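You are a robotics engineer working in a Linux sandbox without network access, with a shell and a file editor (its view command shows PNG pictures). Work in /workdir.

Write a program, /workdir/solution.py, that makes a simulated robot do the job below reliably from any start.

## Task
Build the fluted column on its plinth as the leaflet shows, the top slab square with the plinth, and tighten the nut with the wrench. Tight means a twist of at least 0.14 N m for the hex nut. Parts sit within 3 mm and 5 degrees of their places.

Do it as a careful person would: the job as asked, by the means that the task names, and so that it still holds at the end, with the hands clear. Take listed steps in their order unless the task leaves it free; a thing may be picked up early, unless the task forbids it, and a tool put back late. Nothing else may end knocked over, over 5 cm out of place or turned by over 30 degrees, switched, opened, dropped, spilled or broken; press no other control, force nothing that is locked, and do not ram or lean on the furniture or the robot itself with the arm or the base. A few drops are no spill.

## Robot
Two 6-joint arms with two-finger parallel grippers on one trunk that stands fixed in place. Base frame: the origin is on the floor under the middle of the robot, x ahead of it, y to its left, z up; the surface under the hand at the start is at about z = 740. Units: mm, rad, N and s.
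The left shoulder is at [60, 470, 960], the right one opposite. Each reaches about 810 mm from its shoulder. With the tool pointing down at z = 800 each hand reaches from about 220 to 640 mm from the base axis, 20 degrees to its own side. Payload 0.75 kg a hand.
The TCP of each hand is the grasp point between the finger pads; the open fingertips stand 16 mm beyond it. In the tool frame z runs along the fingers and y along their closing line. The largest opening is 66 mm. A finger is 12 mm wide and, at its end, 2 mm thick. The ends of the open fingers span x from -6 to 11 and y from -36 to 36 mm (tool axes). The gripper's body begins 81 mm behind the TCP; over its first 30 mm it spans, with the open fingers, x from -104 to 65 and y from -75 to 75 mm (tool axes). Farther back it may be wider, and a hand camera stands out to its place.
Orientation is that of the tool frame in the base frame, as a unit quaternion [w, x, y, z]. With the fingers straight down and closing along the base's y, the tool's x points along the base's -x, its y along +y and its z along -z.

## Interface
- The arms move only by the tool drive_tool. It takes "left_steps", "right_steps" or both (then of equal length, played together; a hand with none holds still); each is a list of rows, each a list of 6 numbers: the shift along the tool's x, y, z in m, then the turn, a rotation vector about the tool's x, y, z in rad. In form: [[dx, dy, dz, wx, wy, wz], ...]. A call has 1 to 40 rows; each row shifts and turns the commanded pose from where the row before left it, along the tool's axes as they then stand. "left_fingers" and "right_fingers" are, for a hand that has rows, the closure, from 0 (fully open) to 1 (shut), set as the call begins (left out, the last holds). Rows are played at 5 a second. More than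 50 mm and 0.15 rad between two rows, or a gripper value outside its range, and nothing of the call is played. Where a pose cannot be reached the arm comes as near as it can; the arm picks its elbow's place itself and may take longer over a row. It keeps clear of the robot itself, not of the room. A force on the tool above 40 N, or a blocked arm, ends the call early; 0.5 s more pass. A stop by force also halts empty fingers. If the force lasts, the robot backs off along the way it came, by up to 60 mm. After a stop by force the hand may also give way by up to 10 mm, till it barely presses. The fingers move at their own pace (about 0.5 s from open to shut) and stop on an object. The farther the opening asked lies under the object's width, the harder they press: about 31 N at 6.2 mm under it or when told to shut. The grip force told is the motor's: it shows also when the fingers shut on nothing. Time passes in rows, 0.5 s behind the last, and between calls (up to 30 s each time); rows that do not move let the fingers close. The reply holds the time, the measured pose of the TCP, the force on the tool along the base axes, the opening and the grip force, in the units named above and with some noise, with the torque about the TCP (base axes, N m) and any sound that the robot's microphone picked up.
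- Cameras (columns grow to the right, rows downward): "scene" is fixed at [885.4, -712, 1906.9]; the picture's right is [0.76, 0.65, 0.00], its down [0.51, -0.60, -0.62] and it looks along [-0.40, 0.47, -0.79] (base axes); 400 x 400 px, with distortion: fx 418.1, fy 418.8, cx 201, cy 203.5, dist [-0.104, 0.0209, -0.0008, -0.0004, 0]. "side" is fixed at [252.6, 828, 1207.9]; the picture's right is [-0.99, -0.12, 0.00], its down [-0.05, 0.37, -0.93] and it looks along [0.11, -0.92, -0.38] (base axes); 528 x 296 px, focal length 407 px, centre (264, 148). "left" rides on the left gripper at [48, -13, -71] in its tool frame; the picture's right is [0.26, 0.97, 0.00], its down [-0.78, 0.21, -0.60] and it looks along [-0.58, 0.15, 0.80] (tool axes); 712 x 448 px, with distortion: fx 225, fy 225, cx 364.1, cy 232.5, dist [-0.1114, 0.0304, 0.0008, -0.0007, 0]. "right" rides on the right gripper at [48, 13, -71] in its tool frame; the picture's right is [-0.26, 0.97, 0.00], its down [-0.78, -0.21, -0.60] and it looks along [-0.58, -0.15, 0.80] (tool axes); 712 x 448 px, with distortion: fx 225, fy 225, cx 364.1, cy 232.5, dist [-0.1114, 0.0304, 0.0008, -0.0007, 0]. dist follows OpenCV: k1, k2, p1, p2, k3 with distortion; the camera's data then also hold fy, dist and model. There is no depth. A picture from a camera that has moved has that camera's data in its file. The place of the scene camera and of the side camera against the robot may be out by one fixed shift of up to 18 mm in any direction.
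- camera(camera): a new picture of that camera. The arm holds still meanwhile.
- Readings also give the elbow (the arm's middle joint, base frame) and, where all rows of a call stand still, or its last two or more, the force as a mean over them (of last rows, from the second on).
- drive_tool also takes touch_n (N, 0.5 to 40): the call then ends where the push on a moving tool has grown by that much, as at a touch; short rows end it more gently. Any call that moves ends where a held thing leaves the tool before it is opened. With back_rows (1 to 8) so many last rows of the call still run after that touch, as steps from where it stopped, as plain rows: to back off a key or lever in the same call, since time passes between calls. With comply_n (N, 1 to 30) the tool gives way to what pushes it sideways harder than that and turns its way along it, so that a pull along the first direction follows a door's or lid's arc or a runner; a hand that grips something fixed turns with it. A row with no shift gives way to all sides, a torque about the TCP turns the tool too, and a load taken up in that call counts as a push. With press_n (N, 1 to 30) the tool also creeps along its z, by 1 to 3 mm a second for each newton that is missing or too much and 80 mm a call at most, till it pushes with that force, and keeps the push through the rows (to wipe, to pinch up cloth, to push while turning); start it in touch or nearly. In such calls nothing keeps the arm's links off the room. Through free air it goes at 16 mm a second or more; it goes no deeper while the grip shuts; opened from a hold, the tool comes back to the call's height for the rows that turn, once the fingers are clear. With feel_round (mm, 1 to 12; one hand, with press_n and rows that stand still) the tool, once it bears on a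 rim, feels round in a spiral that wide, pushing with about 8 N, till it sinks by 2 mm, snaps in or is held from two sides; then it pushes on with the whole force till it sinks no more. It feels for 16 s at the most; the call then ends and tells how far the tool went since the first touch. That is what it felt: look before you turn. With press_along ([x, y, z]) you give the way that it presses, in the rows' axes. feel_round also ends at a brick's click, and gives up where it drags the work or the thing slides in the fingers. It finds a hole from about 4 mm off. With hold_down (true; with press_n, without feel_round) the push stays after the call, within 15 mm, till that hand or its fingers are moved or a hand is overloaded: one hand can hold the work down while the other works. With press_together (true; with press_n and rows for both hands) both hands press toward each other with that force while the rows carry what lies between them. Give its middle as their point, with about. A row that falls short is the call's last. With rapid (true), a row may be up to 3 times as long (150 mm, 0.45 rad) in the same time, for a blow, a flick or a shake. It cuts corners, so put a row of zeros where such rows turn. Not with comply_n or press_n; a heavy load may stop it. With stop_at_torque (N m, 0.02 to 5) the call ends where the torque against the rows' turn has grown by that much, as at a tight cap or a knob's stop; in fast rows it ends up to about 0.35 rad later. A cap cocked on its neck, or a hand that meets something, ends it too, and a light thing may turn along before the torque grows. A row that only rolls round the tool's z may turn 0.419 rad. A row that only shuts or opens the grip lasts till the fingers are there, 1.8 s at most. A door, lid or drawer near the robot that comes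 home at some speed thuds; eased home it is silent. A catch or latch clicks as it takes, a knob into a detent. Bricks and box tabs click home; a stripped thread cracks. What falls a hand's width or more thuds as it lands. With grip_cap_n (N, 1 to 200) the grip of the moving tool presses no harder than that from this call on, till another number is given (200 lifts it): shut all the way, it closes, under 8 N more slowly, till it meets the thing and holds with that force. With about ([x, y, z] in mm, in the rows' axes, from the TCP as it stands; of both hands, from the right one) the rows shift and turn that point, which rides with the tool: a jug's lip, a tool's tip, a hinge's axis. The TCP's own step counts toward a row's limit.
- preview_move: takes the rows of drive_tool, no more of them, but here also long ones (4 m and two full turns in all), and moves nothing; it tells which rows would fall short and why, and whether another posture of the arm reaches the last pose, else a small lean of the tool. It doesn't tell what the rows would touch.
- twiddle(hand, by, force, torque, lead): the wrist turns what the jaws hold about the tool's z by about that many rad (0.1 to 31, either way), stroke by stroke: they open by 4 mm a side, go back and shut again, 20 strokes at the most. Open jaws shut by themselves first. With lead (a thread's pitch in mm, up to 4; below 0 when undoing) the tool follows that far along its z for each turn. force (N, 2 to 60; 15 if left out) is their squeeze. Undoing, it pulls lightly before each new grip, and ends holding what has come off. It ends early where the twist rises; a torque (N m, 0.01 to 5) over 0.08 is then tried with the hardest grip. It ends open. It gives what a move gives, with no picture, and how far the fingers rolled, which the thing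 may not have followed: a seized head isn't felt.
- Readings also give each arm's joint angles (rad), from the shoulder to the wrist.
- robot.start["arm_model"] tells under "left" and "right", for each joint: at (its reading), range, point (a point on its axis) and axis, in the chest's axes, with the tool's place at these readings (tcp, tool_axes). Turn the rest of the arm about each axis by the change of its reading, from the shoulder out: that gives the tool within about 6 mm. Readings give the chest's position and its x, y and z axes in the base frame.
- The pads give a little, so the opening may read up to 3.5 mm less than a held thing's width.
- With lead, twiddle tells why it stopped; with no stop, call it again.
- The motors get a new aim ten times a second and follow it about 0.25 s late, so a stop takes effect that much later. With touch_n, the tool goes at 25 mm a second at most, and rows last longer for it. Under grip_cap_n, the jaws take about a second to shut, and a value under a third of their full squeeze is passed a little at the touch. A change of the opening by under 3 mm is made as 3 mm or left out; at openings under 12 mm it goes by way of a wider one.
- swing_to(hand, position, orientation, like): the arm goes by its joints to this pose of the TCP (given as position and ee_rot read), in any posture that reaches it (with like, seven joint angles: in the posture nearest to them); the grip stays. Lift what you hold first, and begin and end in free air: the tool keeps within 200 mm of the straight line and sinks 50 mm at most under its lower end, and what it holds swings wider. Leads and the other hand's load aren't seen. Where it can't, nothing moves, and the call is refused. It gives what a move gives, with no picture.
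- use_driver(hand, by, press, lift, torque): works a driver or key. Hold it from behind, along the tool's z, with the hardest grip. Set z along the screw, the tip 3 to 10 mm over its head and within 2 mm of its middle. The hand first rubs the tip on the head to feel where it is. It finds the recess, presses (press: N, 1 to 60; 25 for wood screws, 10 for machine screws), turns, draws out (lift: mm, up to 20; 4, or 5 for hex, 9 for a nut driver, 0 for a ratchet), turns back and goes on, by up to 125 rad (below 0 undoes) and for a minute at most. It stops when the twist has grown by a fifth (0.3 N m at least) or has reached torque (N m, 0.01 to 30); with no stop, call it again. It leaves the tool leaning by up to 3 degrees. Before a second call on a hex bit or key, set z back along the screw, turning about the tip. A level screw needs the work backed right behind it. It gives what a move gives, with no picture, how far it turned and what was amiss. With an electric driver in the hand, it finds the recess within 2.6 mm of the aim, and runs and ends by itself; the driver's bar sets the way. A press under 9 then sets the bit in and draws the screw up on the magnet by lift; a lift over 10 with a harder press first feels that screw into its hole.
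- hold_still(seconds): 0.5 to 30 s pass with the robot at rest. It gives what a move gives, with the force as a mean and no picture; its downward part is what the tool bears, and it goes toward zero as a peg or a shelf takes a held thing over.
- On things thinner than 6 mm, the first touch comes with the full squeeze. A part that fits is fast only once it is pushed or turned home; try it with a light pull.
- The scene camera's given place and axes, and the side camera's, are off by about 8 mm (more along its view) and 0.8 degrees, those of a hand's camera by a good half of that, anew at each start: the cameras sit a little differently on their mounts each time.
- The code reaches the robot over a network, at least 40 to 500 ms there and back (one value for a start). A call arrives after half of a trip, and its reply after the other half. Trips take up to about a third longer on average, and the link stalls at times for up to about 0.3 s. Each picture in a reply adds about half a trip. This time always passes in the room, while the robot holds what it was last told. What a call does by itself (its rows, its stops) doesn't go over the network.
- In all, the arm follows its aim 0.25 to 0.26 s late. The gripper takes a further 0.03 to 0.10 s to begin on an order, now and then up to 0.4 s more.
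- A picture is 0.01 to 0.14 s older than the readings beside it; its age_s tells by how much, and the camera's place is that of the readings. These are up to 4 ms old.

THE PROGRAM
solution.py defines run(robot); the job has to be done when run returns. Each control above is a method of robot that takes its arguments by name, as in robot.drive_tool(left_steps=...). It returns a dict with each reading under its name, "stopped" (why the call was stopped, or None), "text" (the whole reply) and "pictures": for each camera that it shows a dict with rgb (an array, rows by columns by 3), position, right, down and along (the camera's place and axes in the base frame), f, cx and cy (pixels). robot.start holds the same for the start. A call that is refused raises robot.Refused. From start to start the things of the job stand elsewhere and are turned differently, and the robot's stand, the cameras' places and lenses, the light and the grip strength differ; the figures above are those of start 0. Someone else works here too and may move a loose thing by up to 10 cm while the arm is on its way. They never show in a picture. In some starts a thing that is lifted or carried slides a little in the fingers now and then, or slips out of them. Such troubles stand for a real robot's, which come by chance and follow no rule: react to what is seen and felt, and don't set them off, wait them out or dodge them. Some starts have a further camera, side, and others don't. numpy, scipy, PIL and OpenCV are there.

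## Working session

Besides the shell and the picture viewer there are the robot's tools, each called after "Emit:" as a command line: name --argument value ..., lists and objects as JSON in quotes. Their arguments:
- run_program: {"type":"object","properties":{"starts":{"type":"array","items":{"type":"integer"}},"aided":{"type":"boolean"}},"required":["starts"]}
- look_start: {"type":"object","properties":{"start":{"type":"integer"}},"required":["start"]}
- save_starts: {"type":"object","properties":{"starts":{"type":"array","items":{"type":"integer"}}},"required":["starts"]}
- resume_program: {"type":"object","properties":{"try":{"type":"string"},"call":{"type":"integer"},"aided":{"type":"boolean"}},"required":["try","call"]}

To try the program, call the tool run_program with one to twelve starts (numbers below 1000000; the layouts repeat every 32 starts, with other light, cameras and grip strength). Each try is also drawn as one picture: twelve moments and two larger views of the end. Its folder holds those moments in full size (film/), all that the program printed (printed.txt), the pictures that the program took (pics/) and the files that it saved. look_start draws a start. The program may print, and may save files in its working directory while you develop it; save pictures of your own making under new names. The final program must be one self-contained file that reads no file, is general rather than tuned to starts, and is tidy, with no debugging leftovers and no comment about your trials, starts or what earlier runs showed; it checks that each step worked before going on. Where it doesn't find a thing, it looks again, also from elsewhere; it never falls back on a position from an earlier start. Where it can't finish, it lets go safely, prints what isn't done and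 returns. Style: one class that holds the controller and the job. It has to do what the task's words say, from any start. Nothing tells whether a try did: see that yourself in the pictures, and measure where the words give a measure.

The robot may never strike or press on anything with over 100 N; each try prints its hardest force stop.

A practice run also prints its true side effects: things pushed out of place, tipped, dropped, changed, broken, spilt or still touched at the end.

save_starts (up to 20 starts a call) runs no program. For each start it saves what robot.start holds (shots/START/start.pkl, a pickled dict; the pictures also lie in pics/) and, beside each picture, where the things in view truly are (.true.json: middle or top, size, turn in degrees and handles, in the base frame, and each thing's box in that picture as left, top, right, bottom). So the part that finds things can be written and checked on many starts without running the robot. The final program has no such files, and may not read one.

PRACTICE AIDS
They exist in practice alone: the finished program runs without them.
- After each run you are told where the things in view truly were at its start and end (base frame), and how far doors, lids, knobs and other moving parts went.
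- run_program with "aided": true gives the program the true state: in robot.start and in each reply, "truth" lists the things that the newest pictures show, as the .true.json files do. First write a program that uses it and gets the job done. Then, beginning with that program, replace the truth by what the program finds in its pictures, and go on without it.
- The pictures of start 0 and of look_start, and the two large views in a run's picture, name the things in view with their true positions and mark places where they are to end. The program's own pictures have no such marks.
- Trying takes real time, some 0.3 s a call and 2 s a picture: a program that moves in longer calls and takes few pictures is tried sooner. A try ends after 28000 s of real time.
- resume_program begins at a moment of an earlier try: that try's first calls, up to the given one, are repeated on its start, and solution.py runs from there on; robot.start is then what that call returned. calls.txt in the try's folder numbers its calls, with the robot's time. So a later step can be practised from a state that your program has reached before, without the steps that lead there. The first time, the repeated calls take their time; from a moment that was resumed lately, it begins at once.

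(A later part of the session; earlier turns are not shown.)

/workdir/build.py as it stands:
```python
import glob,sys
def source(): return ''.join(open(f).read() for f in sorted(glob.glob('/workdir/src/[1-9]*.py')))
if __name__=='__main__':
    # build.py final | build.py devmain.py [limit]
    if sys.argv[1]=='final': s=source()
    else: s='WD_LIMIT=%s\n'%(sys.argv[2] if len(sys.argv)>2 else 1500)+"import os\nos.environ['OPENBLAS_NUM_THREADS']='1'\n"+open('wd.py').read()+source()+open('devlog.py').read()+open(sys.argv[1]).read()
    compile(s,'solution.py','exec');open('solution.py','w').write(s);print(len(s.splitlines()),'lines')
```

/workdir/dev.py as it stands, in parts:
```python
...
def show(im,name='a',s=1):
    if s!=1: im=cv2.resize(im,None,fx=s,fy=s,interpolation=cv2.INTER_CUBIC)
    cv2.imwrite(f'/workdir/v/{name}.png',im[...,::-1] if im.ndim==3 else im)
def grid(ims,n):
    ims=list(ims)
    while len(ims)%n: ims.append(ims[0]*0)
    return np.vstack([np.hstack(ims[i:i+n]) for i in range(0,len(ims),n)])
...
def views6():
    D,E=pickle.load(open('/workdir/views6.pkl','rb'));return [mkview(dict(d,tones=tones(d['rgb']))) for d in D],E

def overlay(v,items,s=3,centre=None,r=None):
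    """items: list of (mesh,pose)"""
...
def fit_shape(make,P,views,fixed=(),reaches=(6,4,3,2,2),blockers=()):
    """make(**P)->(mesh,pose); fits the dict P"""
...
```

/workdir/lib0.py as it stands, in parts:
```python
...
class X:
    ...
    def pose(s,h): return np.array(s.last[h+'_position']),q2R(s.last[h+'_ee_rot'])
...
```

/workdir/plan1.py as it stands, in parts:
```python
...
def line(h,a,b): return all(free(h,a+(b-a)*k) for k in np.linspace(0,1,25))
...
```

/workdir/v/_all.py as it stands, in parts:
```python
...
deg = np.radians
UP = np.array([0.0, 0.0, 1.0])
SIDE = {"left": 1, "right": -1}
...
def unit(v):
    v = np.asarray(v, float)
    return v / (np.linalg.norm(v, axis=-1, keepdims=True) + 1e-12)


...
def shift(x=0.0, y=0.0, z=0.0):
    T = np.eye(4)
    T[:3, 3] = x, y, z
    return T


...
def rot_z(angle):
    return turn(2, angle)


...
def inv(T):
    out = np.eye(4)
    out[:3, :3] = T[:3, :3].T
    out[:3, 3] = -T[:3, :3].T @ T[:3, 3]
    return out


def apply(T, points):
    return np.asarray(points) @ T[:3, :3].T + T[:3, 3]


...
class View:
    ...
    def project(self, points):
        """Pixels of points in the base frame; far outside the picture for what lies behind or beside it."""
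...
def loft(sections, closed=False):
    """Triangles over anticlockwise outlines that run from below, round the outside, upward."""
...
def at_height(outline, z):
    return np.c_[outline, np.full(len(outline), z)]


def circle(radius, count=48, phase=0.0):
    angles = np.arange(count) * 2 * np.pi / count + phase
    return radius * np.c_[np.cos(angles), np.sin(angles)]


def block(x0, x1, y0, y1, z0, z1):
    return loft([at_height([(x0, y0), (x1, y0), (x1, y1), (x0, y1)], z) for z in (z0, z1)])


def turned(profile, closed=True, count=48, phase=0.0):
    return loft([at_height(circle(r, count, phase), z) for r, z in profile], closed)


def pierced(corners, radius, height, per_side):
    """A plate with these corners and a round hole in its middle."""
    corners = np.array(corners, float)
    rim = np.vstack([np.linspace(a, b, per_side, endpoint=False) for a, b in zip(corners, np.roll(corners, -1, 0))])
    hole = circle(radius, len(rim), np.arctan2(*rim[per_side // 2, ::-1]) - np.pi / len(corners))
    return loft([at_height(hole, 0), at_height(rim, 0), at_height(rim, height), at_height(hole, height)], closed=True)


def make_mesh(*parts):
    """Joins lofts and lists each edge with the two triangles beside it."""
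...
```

View /workdir/v/a.png

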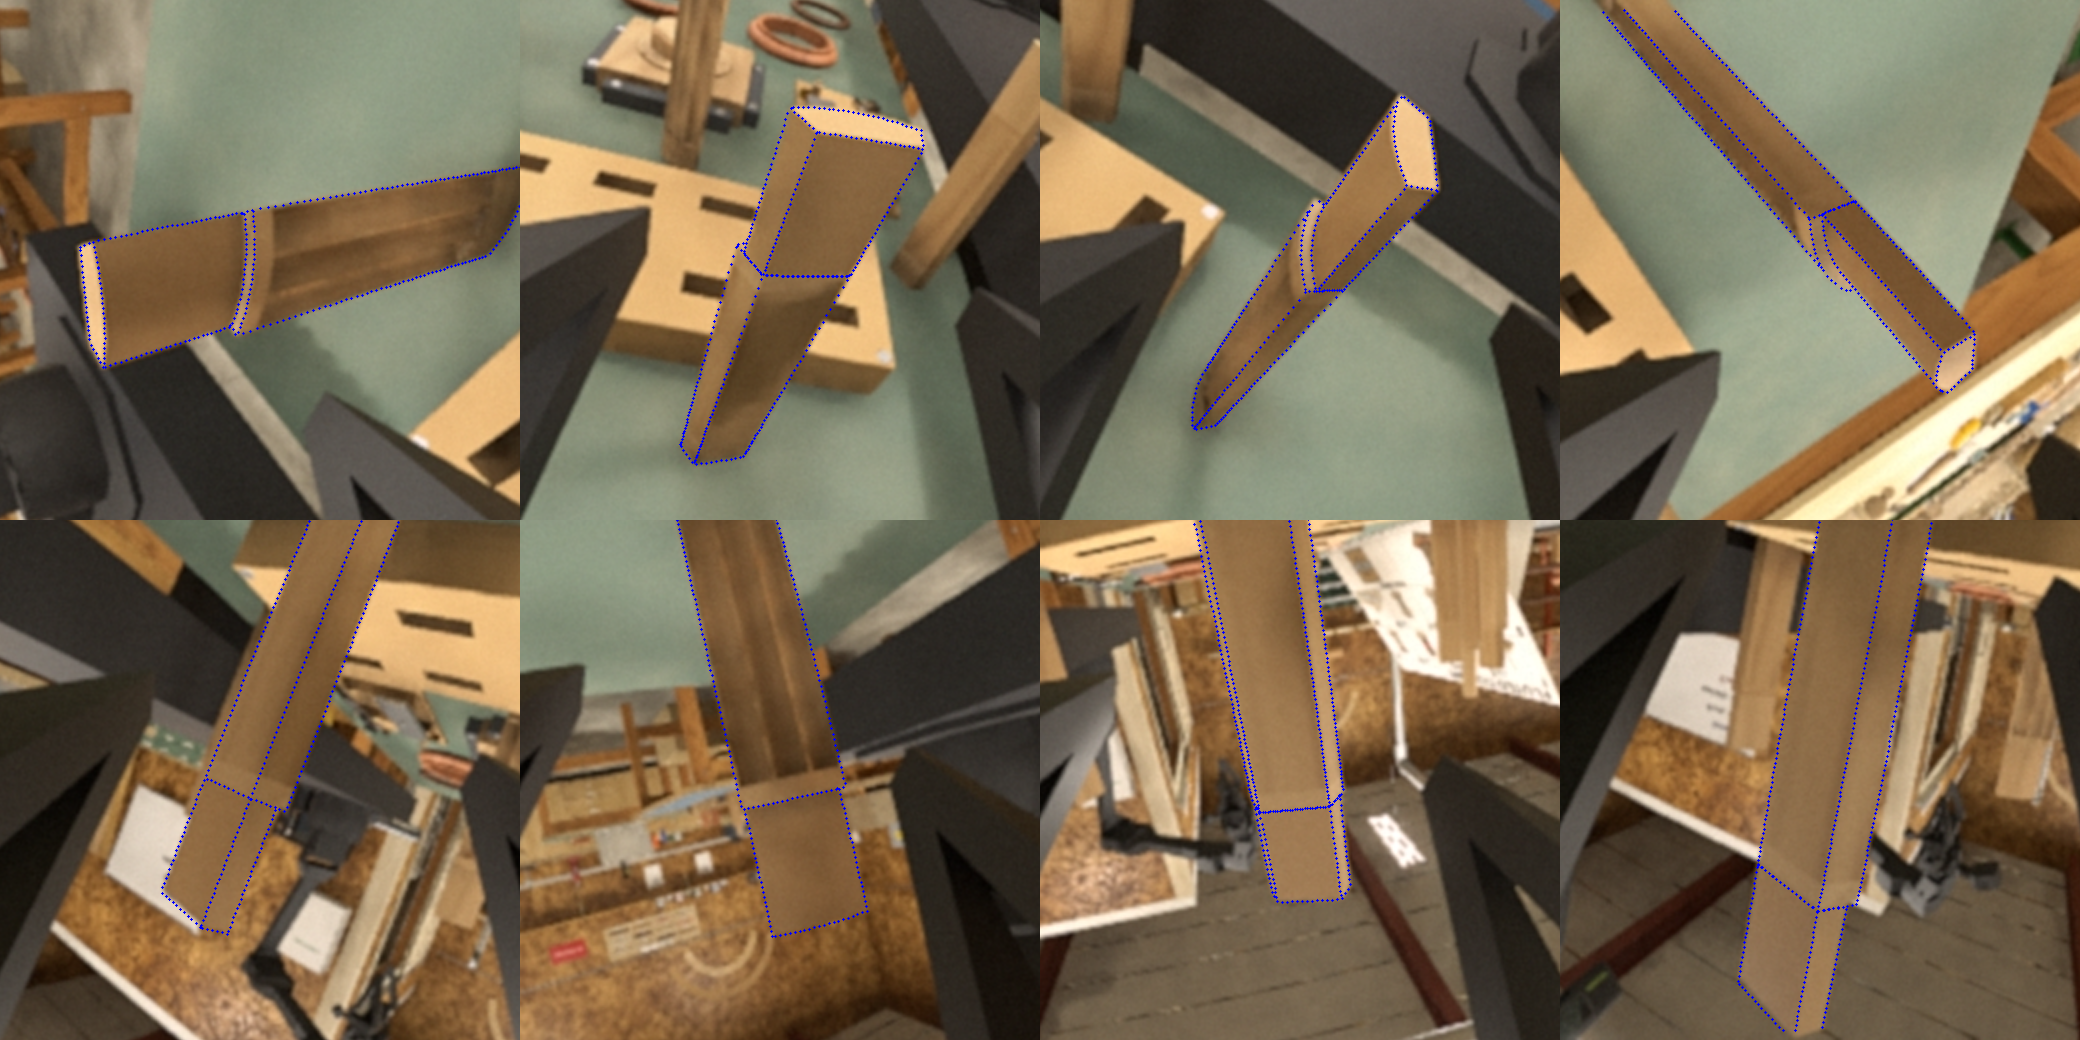

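```bash
cd /workdir
cat > t8.py <<'E'
from dev import *
V,E=views6();tg=lambda *t:[v for v in V if v.tag in t]
vs=tg('grip')
def flat(v,s=4):
    T=v.other;eye=apply(inv(T),v.pose[:3,3]);d=unit(np.r_[eye[:2],0]);r=np.cross(UP,d)
    X,Z=np.meshgrid(np.arange(-75,75,1/s),np.arange(-130,35,1/s))
    P=apply(T,X[...,None]*r+Z[...,None]*UP)
    im=cv2.remap(v.rgb,v.project(P).astype(np.float32),None,cv2.INTER_CUBIC)
    im=(255*(im/255.)**0.6).astype(np.uint8)
    cv2.putText(im,'%d el %d'%(np.degrees(np.arctan2(d[1],d[0])),np.degrees(np.arctan2(eye[2],np.hypot(*eye[:2])))),(5,20),0,0.7,(255,255,0),2)
    return im
show(grid([flat(v,3) for v in vs],4),'a')
E
python3 t8.py
```

```text
(no output)
```

View /workdir/v/a.png

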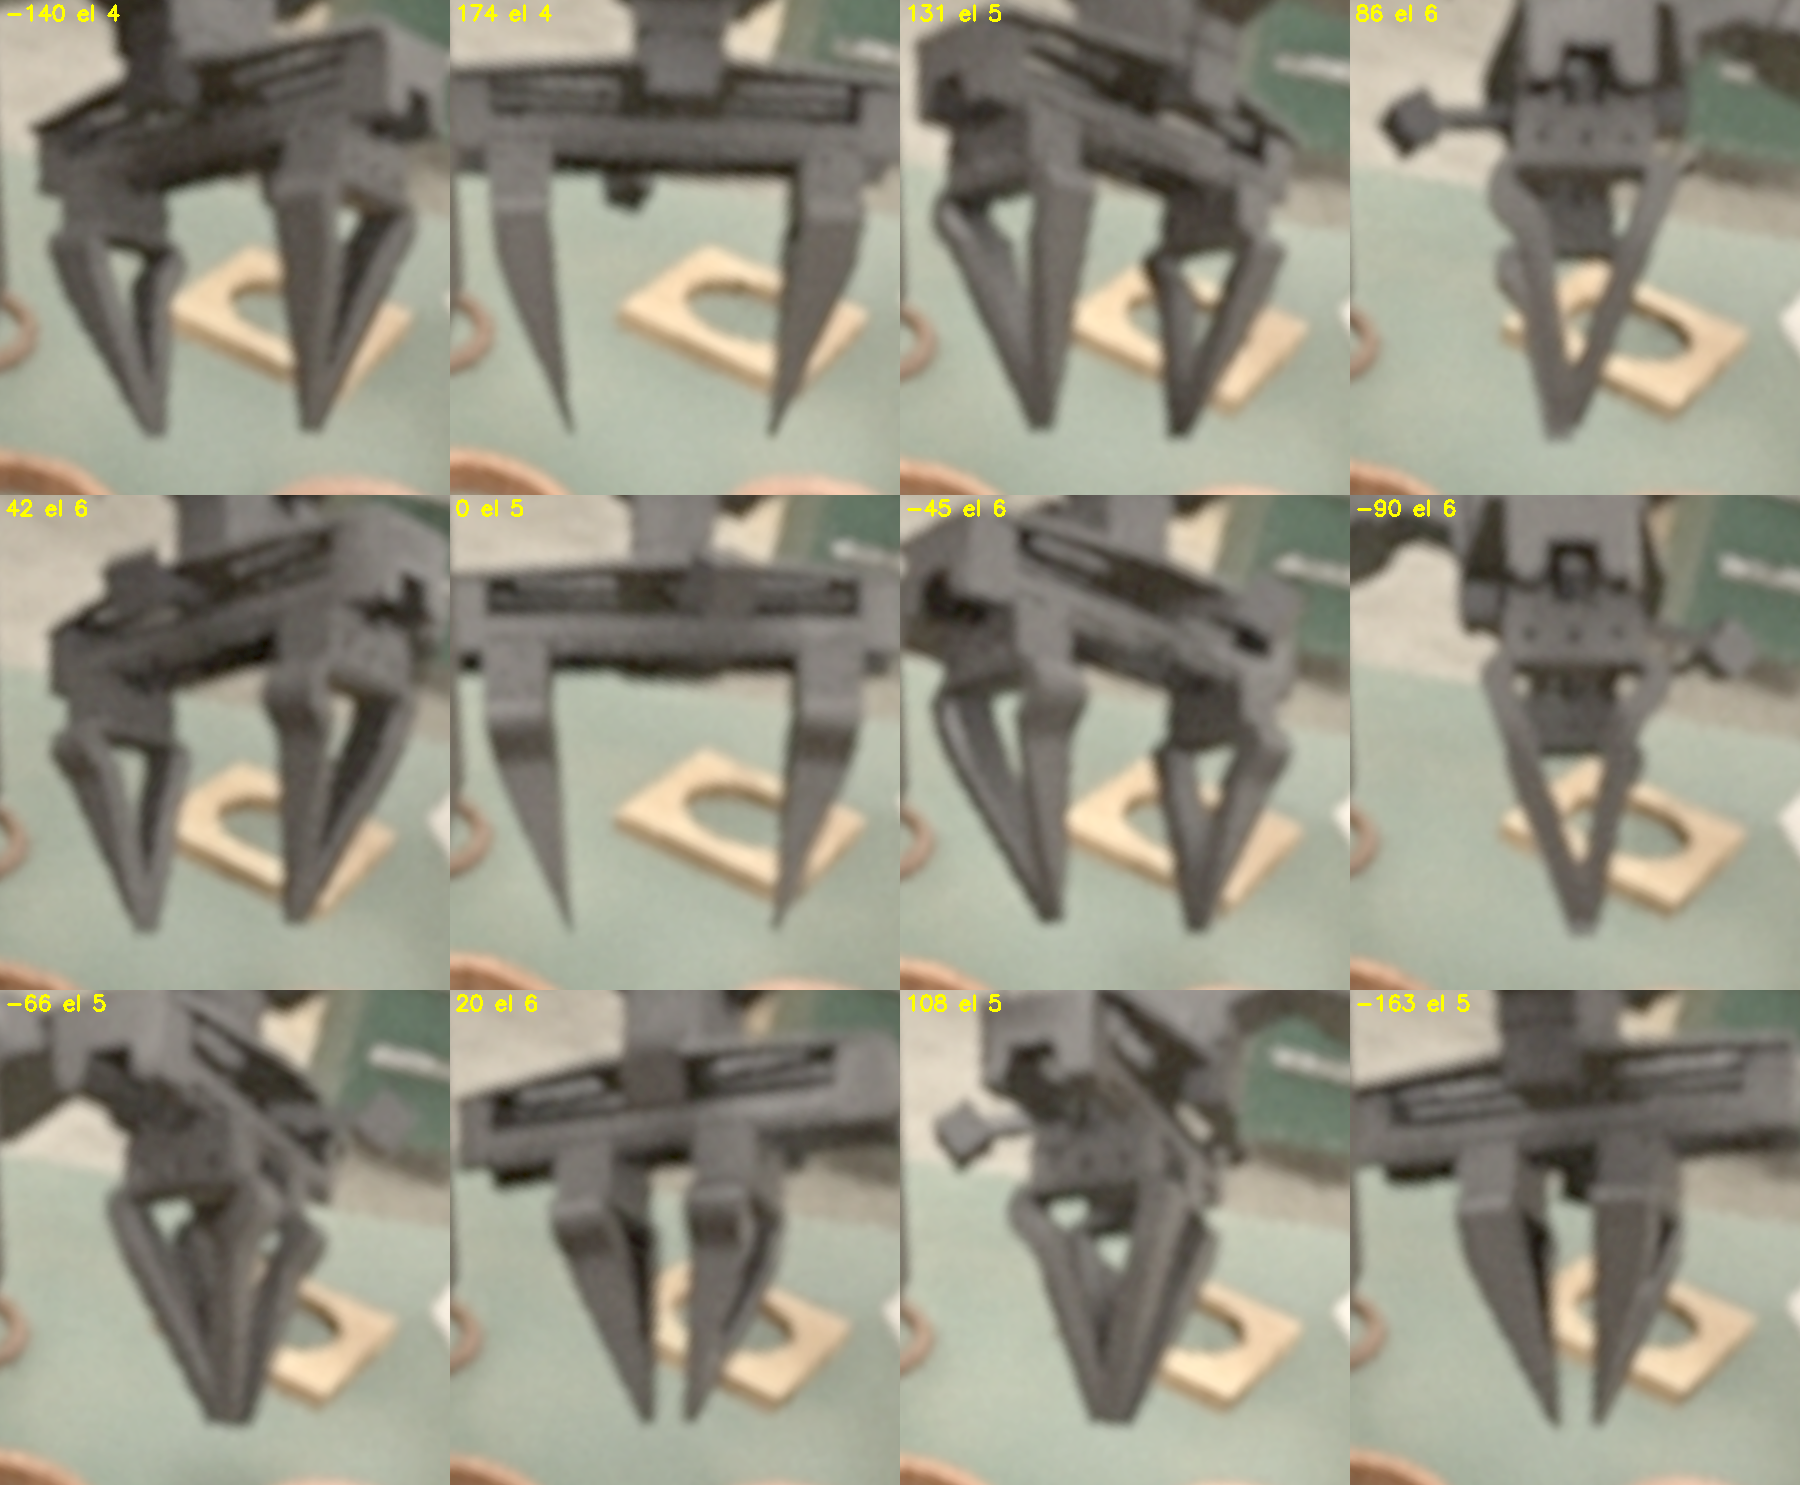

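```bash
cd /workdir && cat > t10.py <<'E'
from dev import *
V,E=views6();tg=lambda *t:[v for v in V if v.tag in t]
import copy
def rel(v,T):
    w=copy.copy(v);w.pose=inv(T)@v.pose;return w
def fing(width,xa,xb,zt,yt,tt,z1,t1,z2,xa2,xb2,y2,t2,dx=0,dy=0,dz=0,roll=0):
    parts=[]
    f=(z1-zt)/(z2-zt)
    for s in(1,-1):
        secs=[]
        for z,a,b,y,t in((z2,xa2,xb2,y2,t2),(z1,xa+(xa2-xa)*f,xb+(xb2-xb)*f,yt+(y2-yt)*f,t1),(zt,xa,xb,yt,tt)):
            y0,y1=sorted((s*(width/2+y),s*(width/2+y+t)))
            secs.append(at_height([(a,y0),(b,y0),(b,y1),(a,y1)],z))
        parts.append(loft(secs))
    return make_mesh(*parts),shift(dx,dy,dz)@rot_z(deg(roll))
P=dict(width=66,xa=-1,xb=8,zt=15.5,yt=0,tt=1.5,z1=-35,t1=17,z2=-56,xa2=-26,xb2=27,y2=6,t2=20,dx=0,dy=0,dz=0,roll=0)
G=[rel(v,v.other) for v in tg('grip')]
P=fit_shape(fing,P,G[:8],fixed=('width','dx','dy','dz','z2','z1'),reaches=(5,4,3,2,2))
P13=fit_shape(fing,dict(P,width=13),G[8:],fixed=('width','dx','dy','dz','z2','z1'),reaches=(3,2,2))
ims=[]
for h in SIDE:
    F=[rel(v,v.tool) for v in tg('fing') if v.hand==h]
    for v in F:
        v.clear=np.ones((448,712),bool);print(h,v.width)
    for v in F[1::3]: ims.append(overlay(v,[fing(**dict(P,width=v.width,roll=0))],1))
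show(grid(ims,2))
E
python3 t10.py
```

```text
score 0.56 xa=-1.41(0.5) xb=6.53(0.5) zt=14.12(0.6) yt=0.82(0.4) tt=0.83(0.7) t1=17.04(0.5) xa2=-27.27(0.4) xb2=24.94(0.5) y2=7.67(0.4) t2=19.02(0.7) roll=-0.99(0.2)
score 0.48 xa=-0.34(0.7) xb=5.81(0.7) zt=14.25(0.9) yt=0.27(0.6) tt=1.87(0.9) t1=17.80(0.7) xa2=-26.89(0.6) xb2=25.68(0.7) y2=7.48(0.6) t2=19.70(0.9) roll=-0.69(0.6)
left 0.0
left 12.9
left 25.2
left 40.0
left 65.9
right 0.0
right 12.9
right 25.2
right 40.0
right 65.9
```

View /workdir/v/a.png

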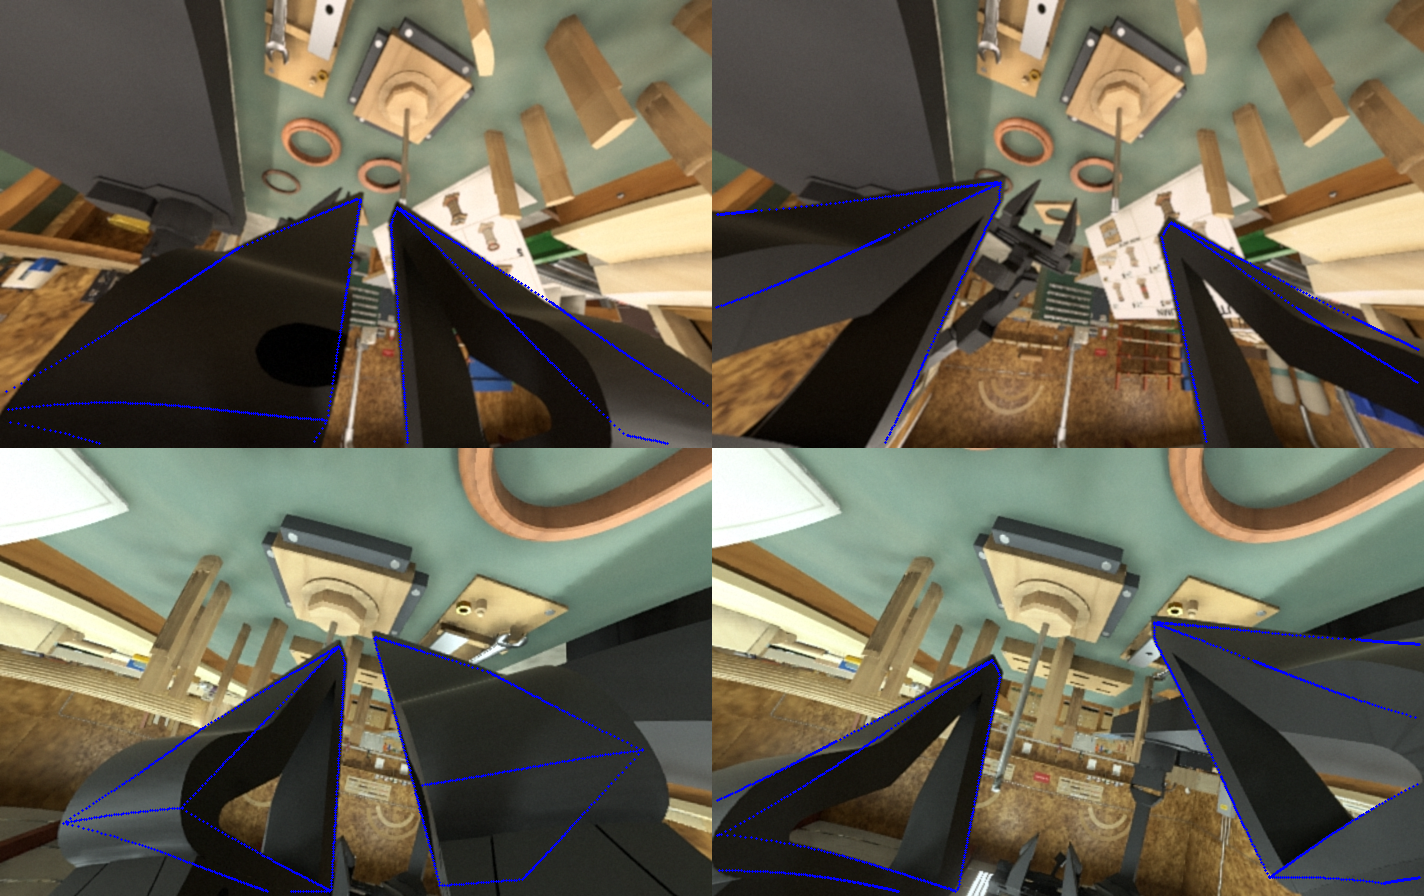

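```bash
cd /workdir
python3 t7.py; cat > t8.py <<'E'
from dev import *
V,E=views6();tg=lambda *t:[v for v in V if v.tag in t]
def ortho(v,z,x0,x1,y0,y1,s=4):
    Y,X=np.meshgrid(np.arange(y1,y0,-1/s),np.arange(x1,x0,-1/s))
    return cv2.remap(v.rgb,v.project(np.dstack([X,Y,X*0+z])).astype(np.float32),None,cv2.INTER_CUBIC)
show(grid([ortho(v,762,195,325,-80,150) for v in tg('nut','span')],2),'a')
E
python3 t8.py
```

```text
score 0.59 x=414.81(0.0) y=-5.71(0.0) z=739.44(0.1) yaw=0.50(0.0) a=60.27(0.0) h=22.28(0.1) rs=41.22(0.0) hs=26.33(0.1) ap=28.41(0.1) hb=39.61(0.5) ap2=26.21(0.1) hb2=45.29(0.1) rr=3.69(0.0) rt=3.99(0.1) ht=192.83(0.2) H=209.43(0.2) s1=74.72(0.0) sl=51.85(0.1) sh=14.16(0.1)
score 0.62 x=311.01(0.0) y=-178.97(0.0) z=740.10(0.1) ri=42.23(0.0) H=18.32(0.1) ch=0.12(0.0) rf=49.20(0.0) ro=57.82(0.0) hm=7.17(0.1)
score 0.70 x=472.09(0.0) y=-186.40(0.0) z=740.41(0.1) ri=39.27(0.0) H=14.25(0.1) ro=54.91(0.0) he=-0.28(0.1) rb=46.44(0.2)
score 0.75 x=268.45(0.0) y=-352.54(0.0) z=740.75(0.1) ri=39.49(0.0) hm=3.71(0.1) ro=49.48(0.0)
score 0.77 x=462.83(0.0) y=-401.47(0.1) z=740.36(0.1) yaw=33.19(0.1) a=57.38(0.0) ri=39.27(0.1) H=12.73(0.1)
score 0.48 x=284.24(0.0) y=40.97(0.1) z=759.68(0.1) yaw=90.31(0.1) a=54.41(0.1) b=13.95(0.0) ri=2.83(0.1) H=0.49(0.1)
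score 0.43 x=296.18(0.1) y=-41.01(0.1) z=744.06(0.2) yaw=-85.41(1.2) a=5.26(0.1) ri=5.38(0.1) H=5.79(0.2)
```

View /workdir/v/a.png

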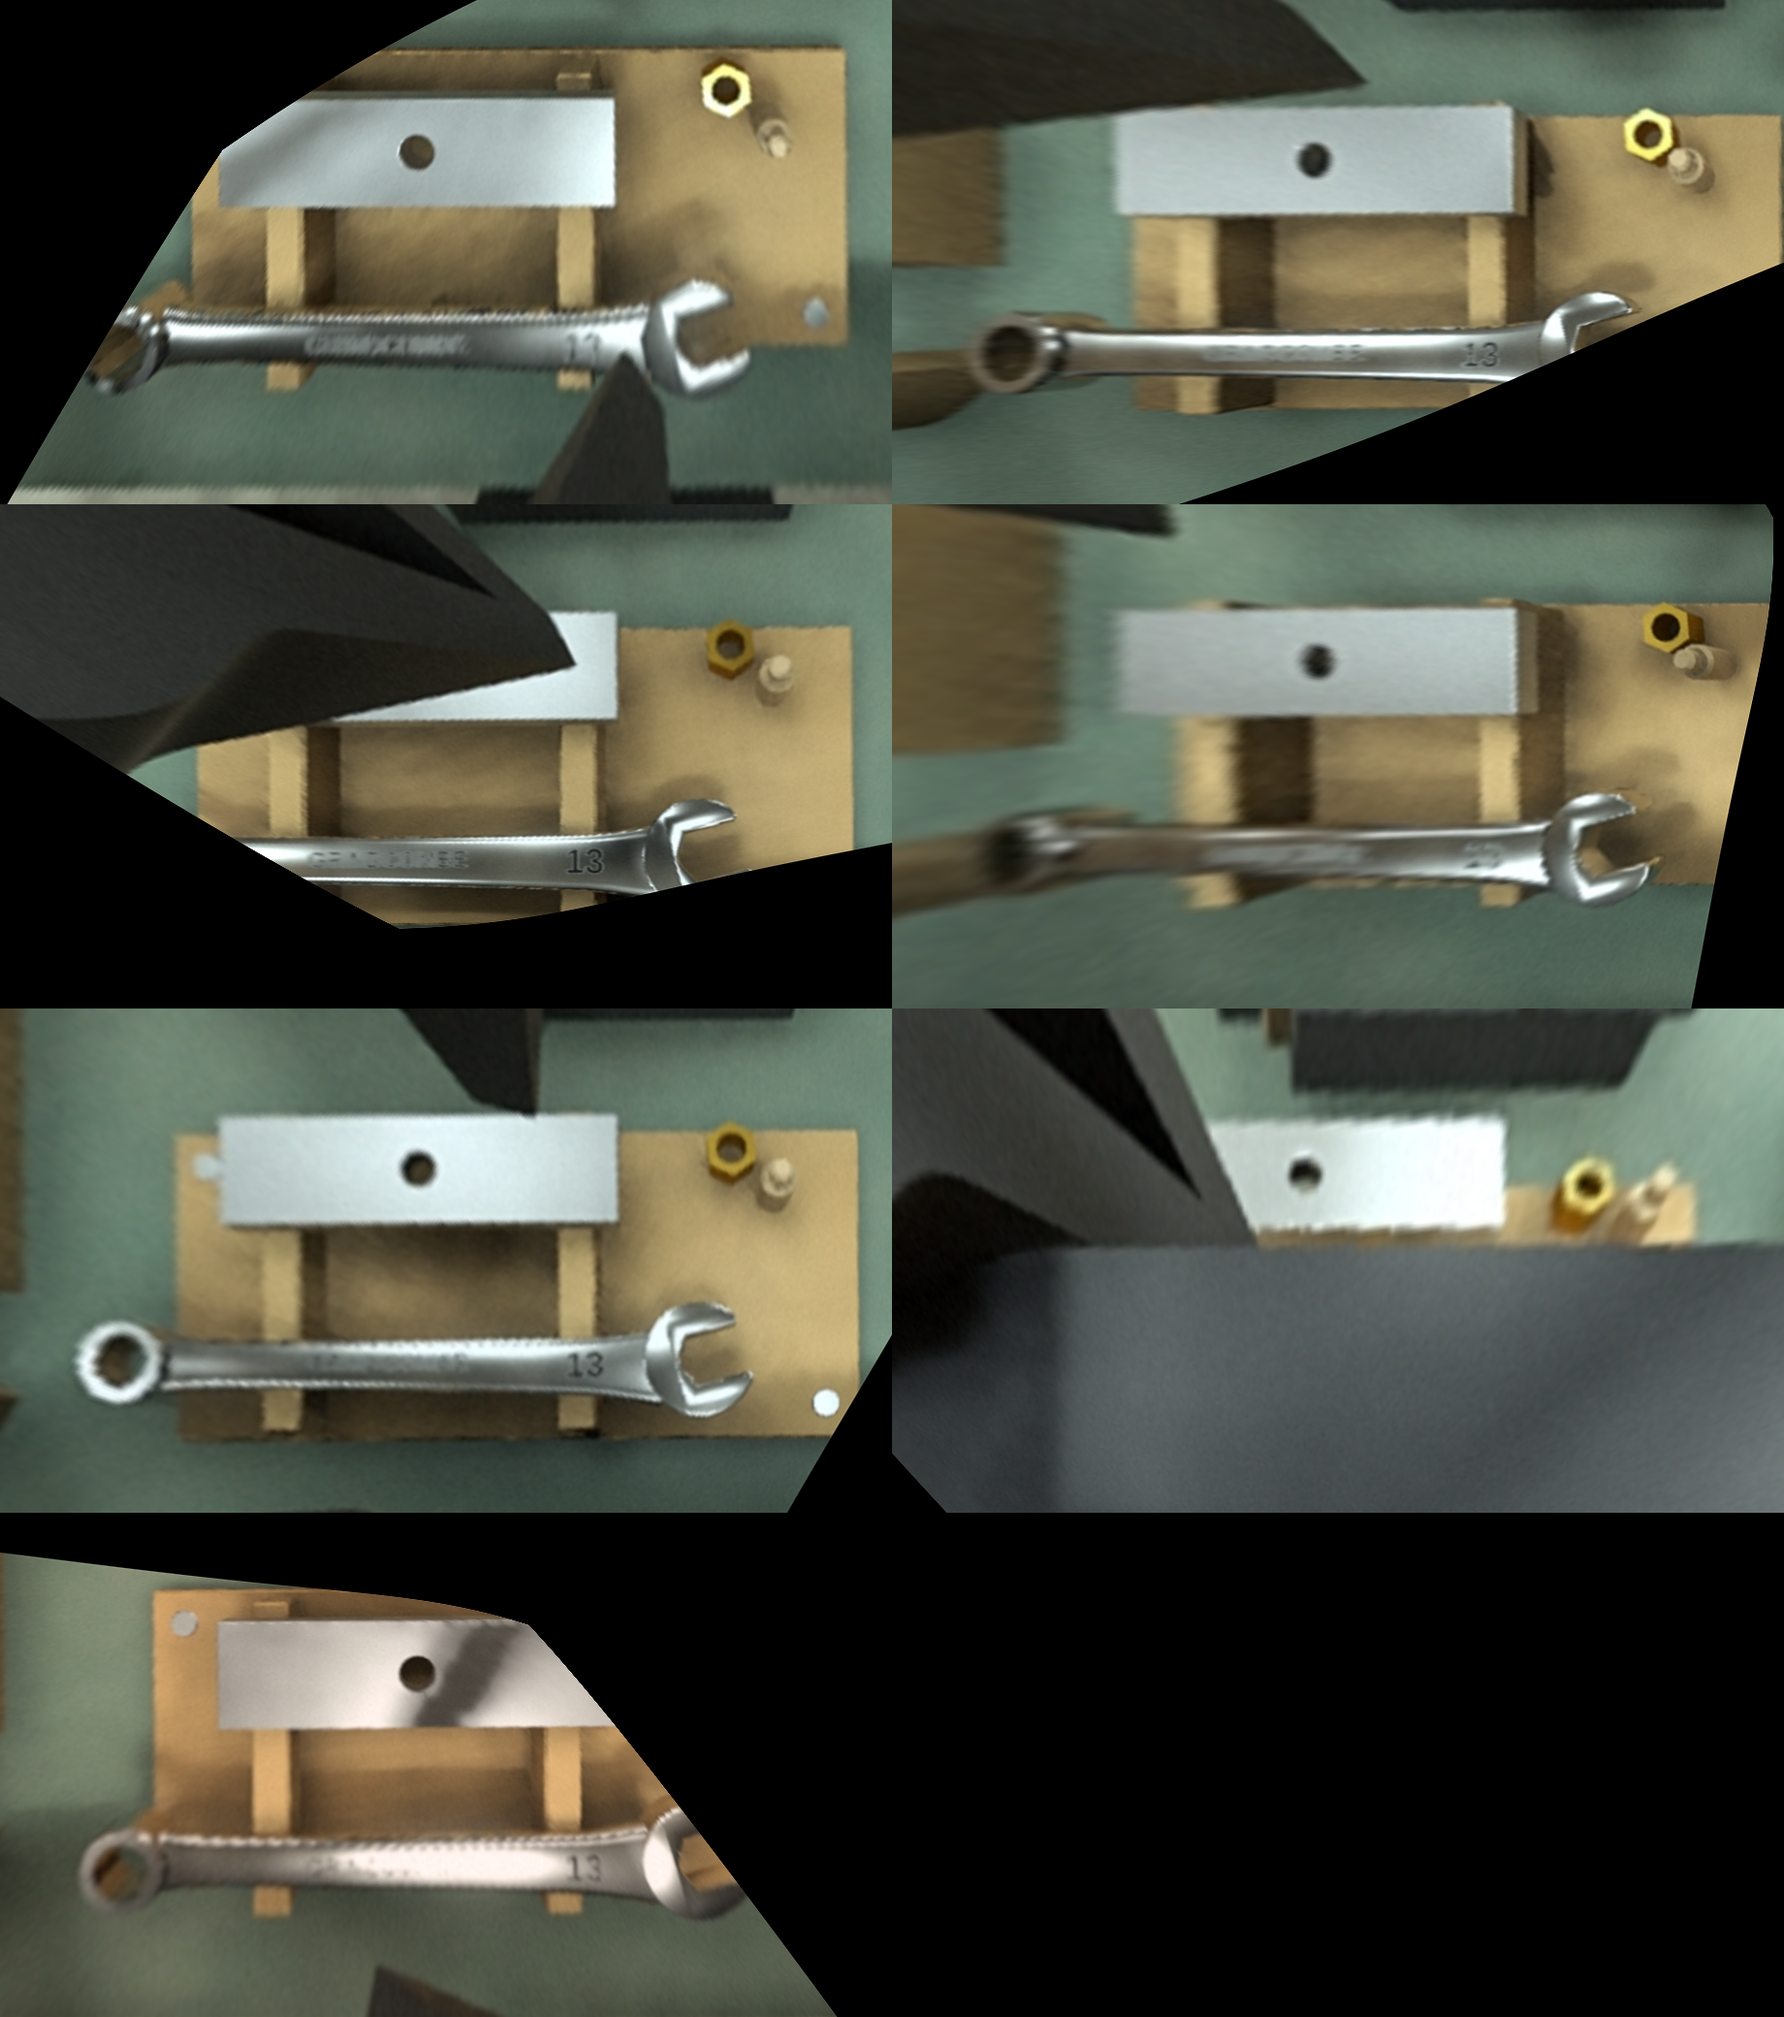

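```bash
cd /workdir && cat > t8.py <<'E'
from dev import *
V,E=views6();tg=lambda *t:[v for v in V if v.tag in t]
def ortho(v,z,x0,x1,y0,y1,s=4):
    Y,X=np.meshgrid(np.arange(y1,y0,-1/s),np.arange(x1,x0,-1/s))
    im=cv2.remap(v.rgb,v.project(np.dstack([X,Y,X*0+z])).astype(np.float32),None,cv2.INTER_CUBIC)
    for y in range(-100,200,10):
        c=int((y1-y)*s);cv2.line(im,(c,0),(c,12),(255,0,0),1);cv2.putText(im,str(y),(c-10,26),0,0.45,(255,255,0),1)
    for x in range(200,330,10):
        c=int((x1-x)*s);cv2.line(im,(0,c),(12,c),(255,0,0),1);cv2.putText(im,str(x),(14,c+4),0,0.45,(255,255,0),1)
    return im
vs=tg('nut','span')
for v in vs: print(v.pose[:3,3])
show(grid([ortho(vs[i],761,212,256,-55,140,10) for i in(0,1,3,4,6)],1),'a')
def strap(x,y,z,yaw,a,b,ri,H): return make_mesh(pierced([(a,-b),(a,b),(-a,b),(-a,-b)],ri,H,4)),shift(x,y,z)@rot_z(deg(yaw))
P=fit_shape(strap,dict(x=286,y=42.2,z=756.5,yaw=90.5,a=52,b=14,ri=4.5,H=5),tg('nut','span','plinth'),reaches=(3,2,2))
def nut(x,y,z,yaw,a,ri,H): return make_mesh(pierced(circle(a/np.cos(np.pi/6),6,-np.pi/6),ri,H,4)),shift(x,y,z)@rot_z(deg(yaw))
P=fit_shape(nut,dict(x=296.5,y=-40,z=744.5,yaw=-85,a=6.5,ri=3.8,H=6.5),tg('nut','span','plinth'),reaches=(3,2,2))
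def board(x,y,z,yaw,a,b,h,r1,r2,rw,rl,rh,px,py,pr,ph,pr2,ph2):
    p1=turned([(pr,h),(pr,ph),(pr2,ph+.01),(pr2,ph2)],False,12)
    return make_mesh(block(-a,a,-b,b,0,h),block(-rl,rl,r1-rw,r1+rw,h,rh),block(-rl,rl,r2-rw,r2+rw,h,rh),(p1[0]+[px,py,0],p1[1])),shift(x,y,z)@rot_z(deg(yaw))
B=fit_shape(board,dict(x=260,y=17,z=739.5,yaw=0.5,a=43,b=92,h=5,r1=62,r2=-14,rw=5,rl=42,rh=17,px=25,py=-70,pr=4,ph=19,pr2=2.5,ph2=27),tg('nut','span','plinth'),reaches=(8,6,4,3,2,2))
show(grid([overlay(v,[nut(**P),board(**B)],4,(285,-20,750),60) for v in vs[:6]],3),'b')
E
python3 t8.py
```

```text
[351.03 -22.53 864.29]
[246.97 -92.34 857.21]
[231.59 -30.31 864.72]
[ 276.61 -117.17  838.53]
[210.27 -28.39 898.89]
[136.64  54.85 866.31]
[316.97  47.49 857.49]
score 0.50 x=284.57(0.0) y=43.37(0.1) z=755.95(0.1) yaw=90.14(0.1) a=51.86(0.1) b=14.21(0.0) ri=4.17(0.1) H=4.36(0.1)
score 0.69 x=295.75(0.1) y=-39.21(0.1) z=744.65(0.2) yaw=-84.74(0.9) a=6.64(0.1) ri=4.03(0.1) H=5.71(0.2)
score 0.37 x=259.70(0.0) y=15.77(0.1) z=741.99(0.1) yaw=0.43(0.0) a=44.76(0.0) b=92.67(0.1) h=2.33(0.1) r1=66.71(0.1) r2=-13.07(0.1) rw=4.97(0.0) rl=42.69(0.1) rh=13.73(0.1) px=24.88(0.1) py=-67.79(0.1) pr=4.76(0.1) ph=15.88(0.2) pr2=2.15(0.1) ph2=25.36(0.4)
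```

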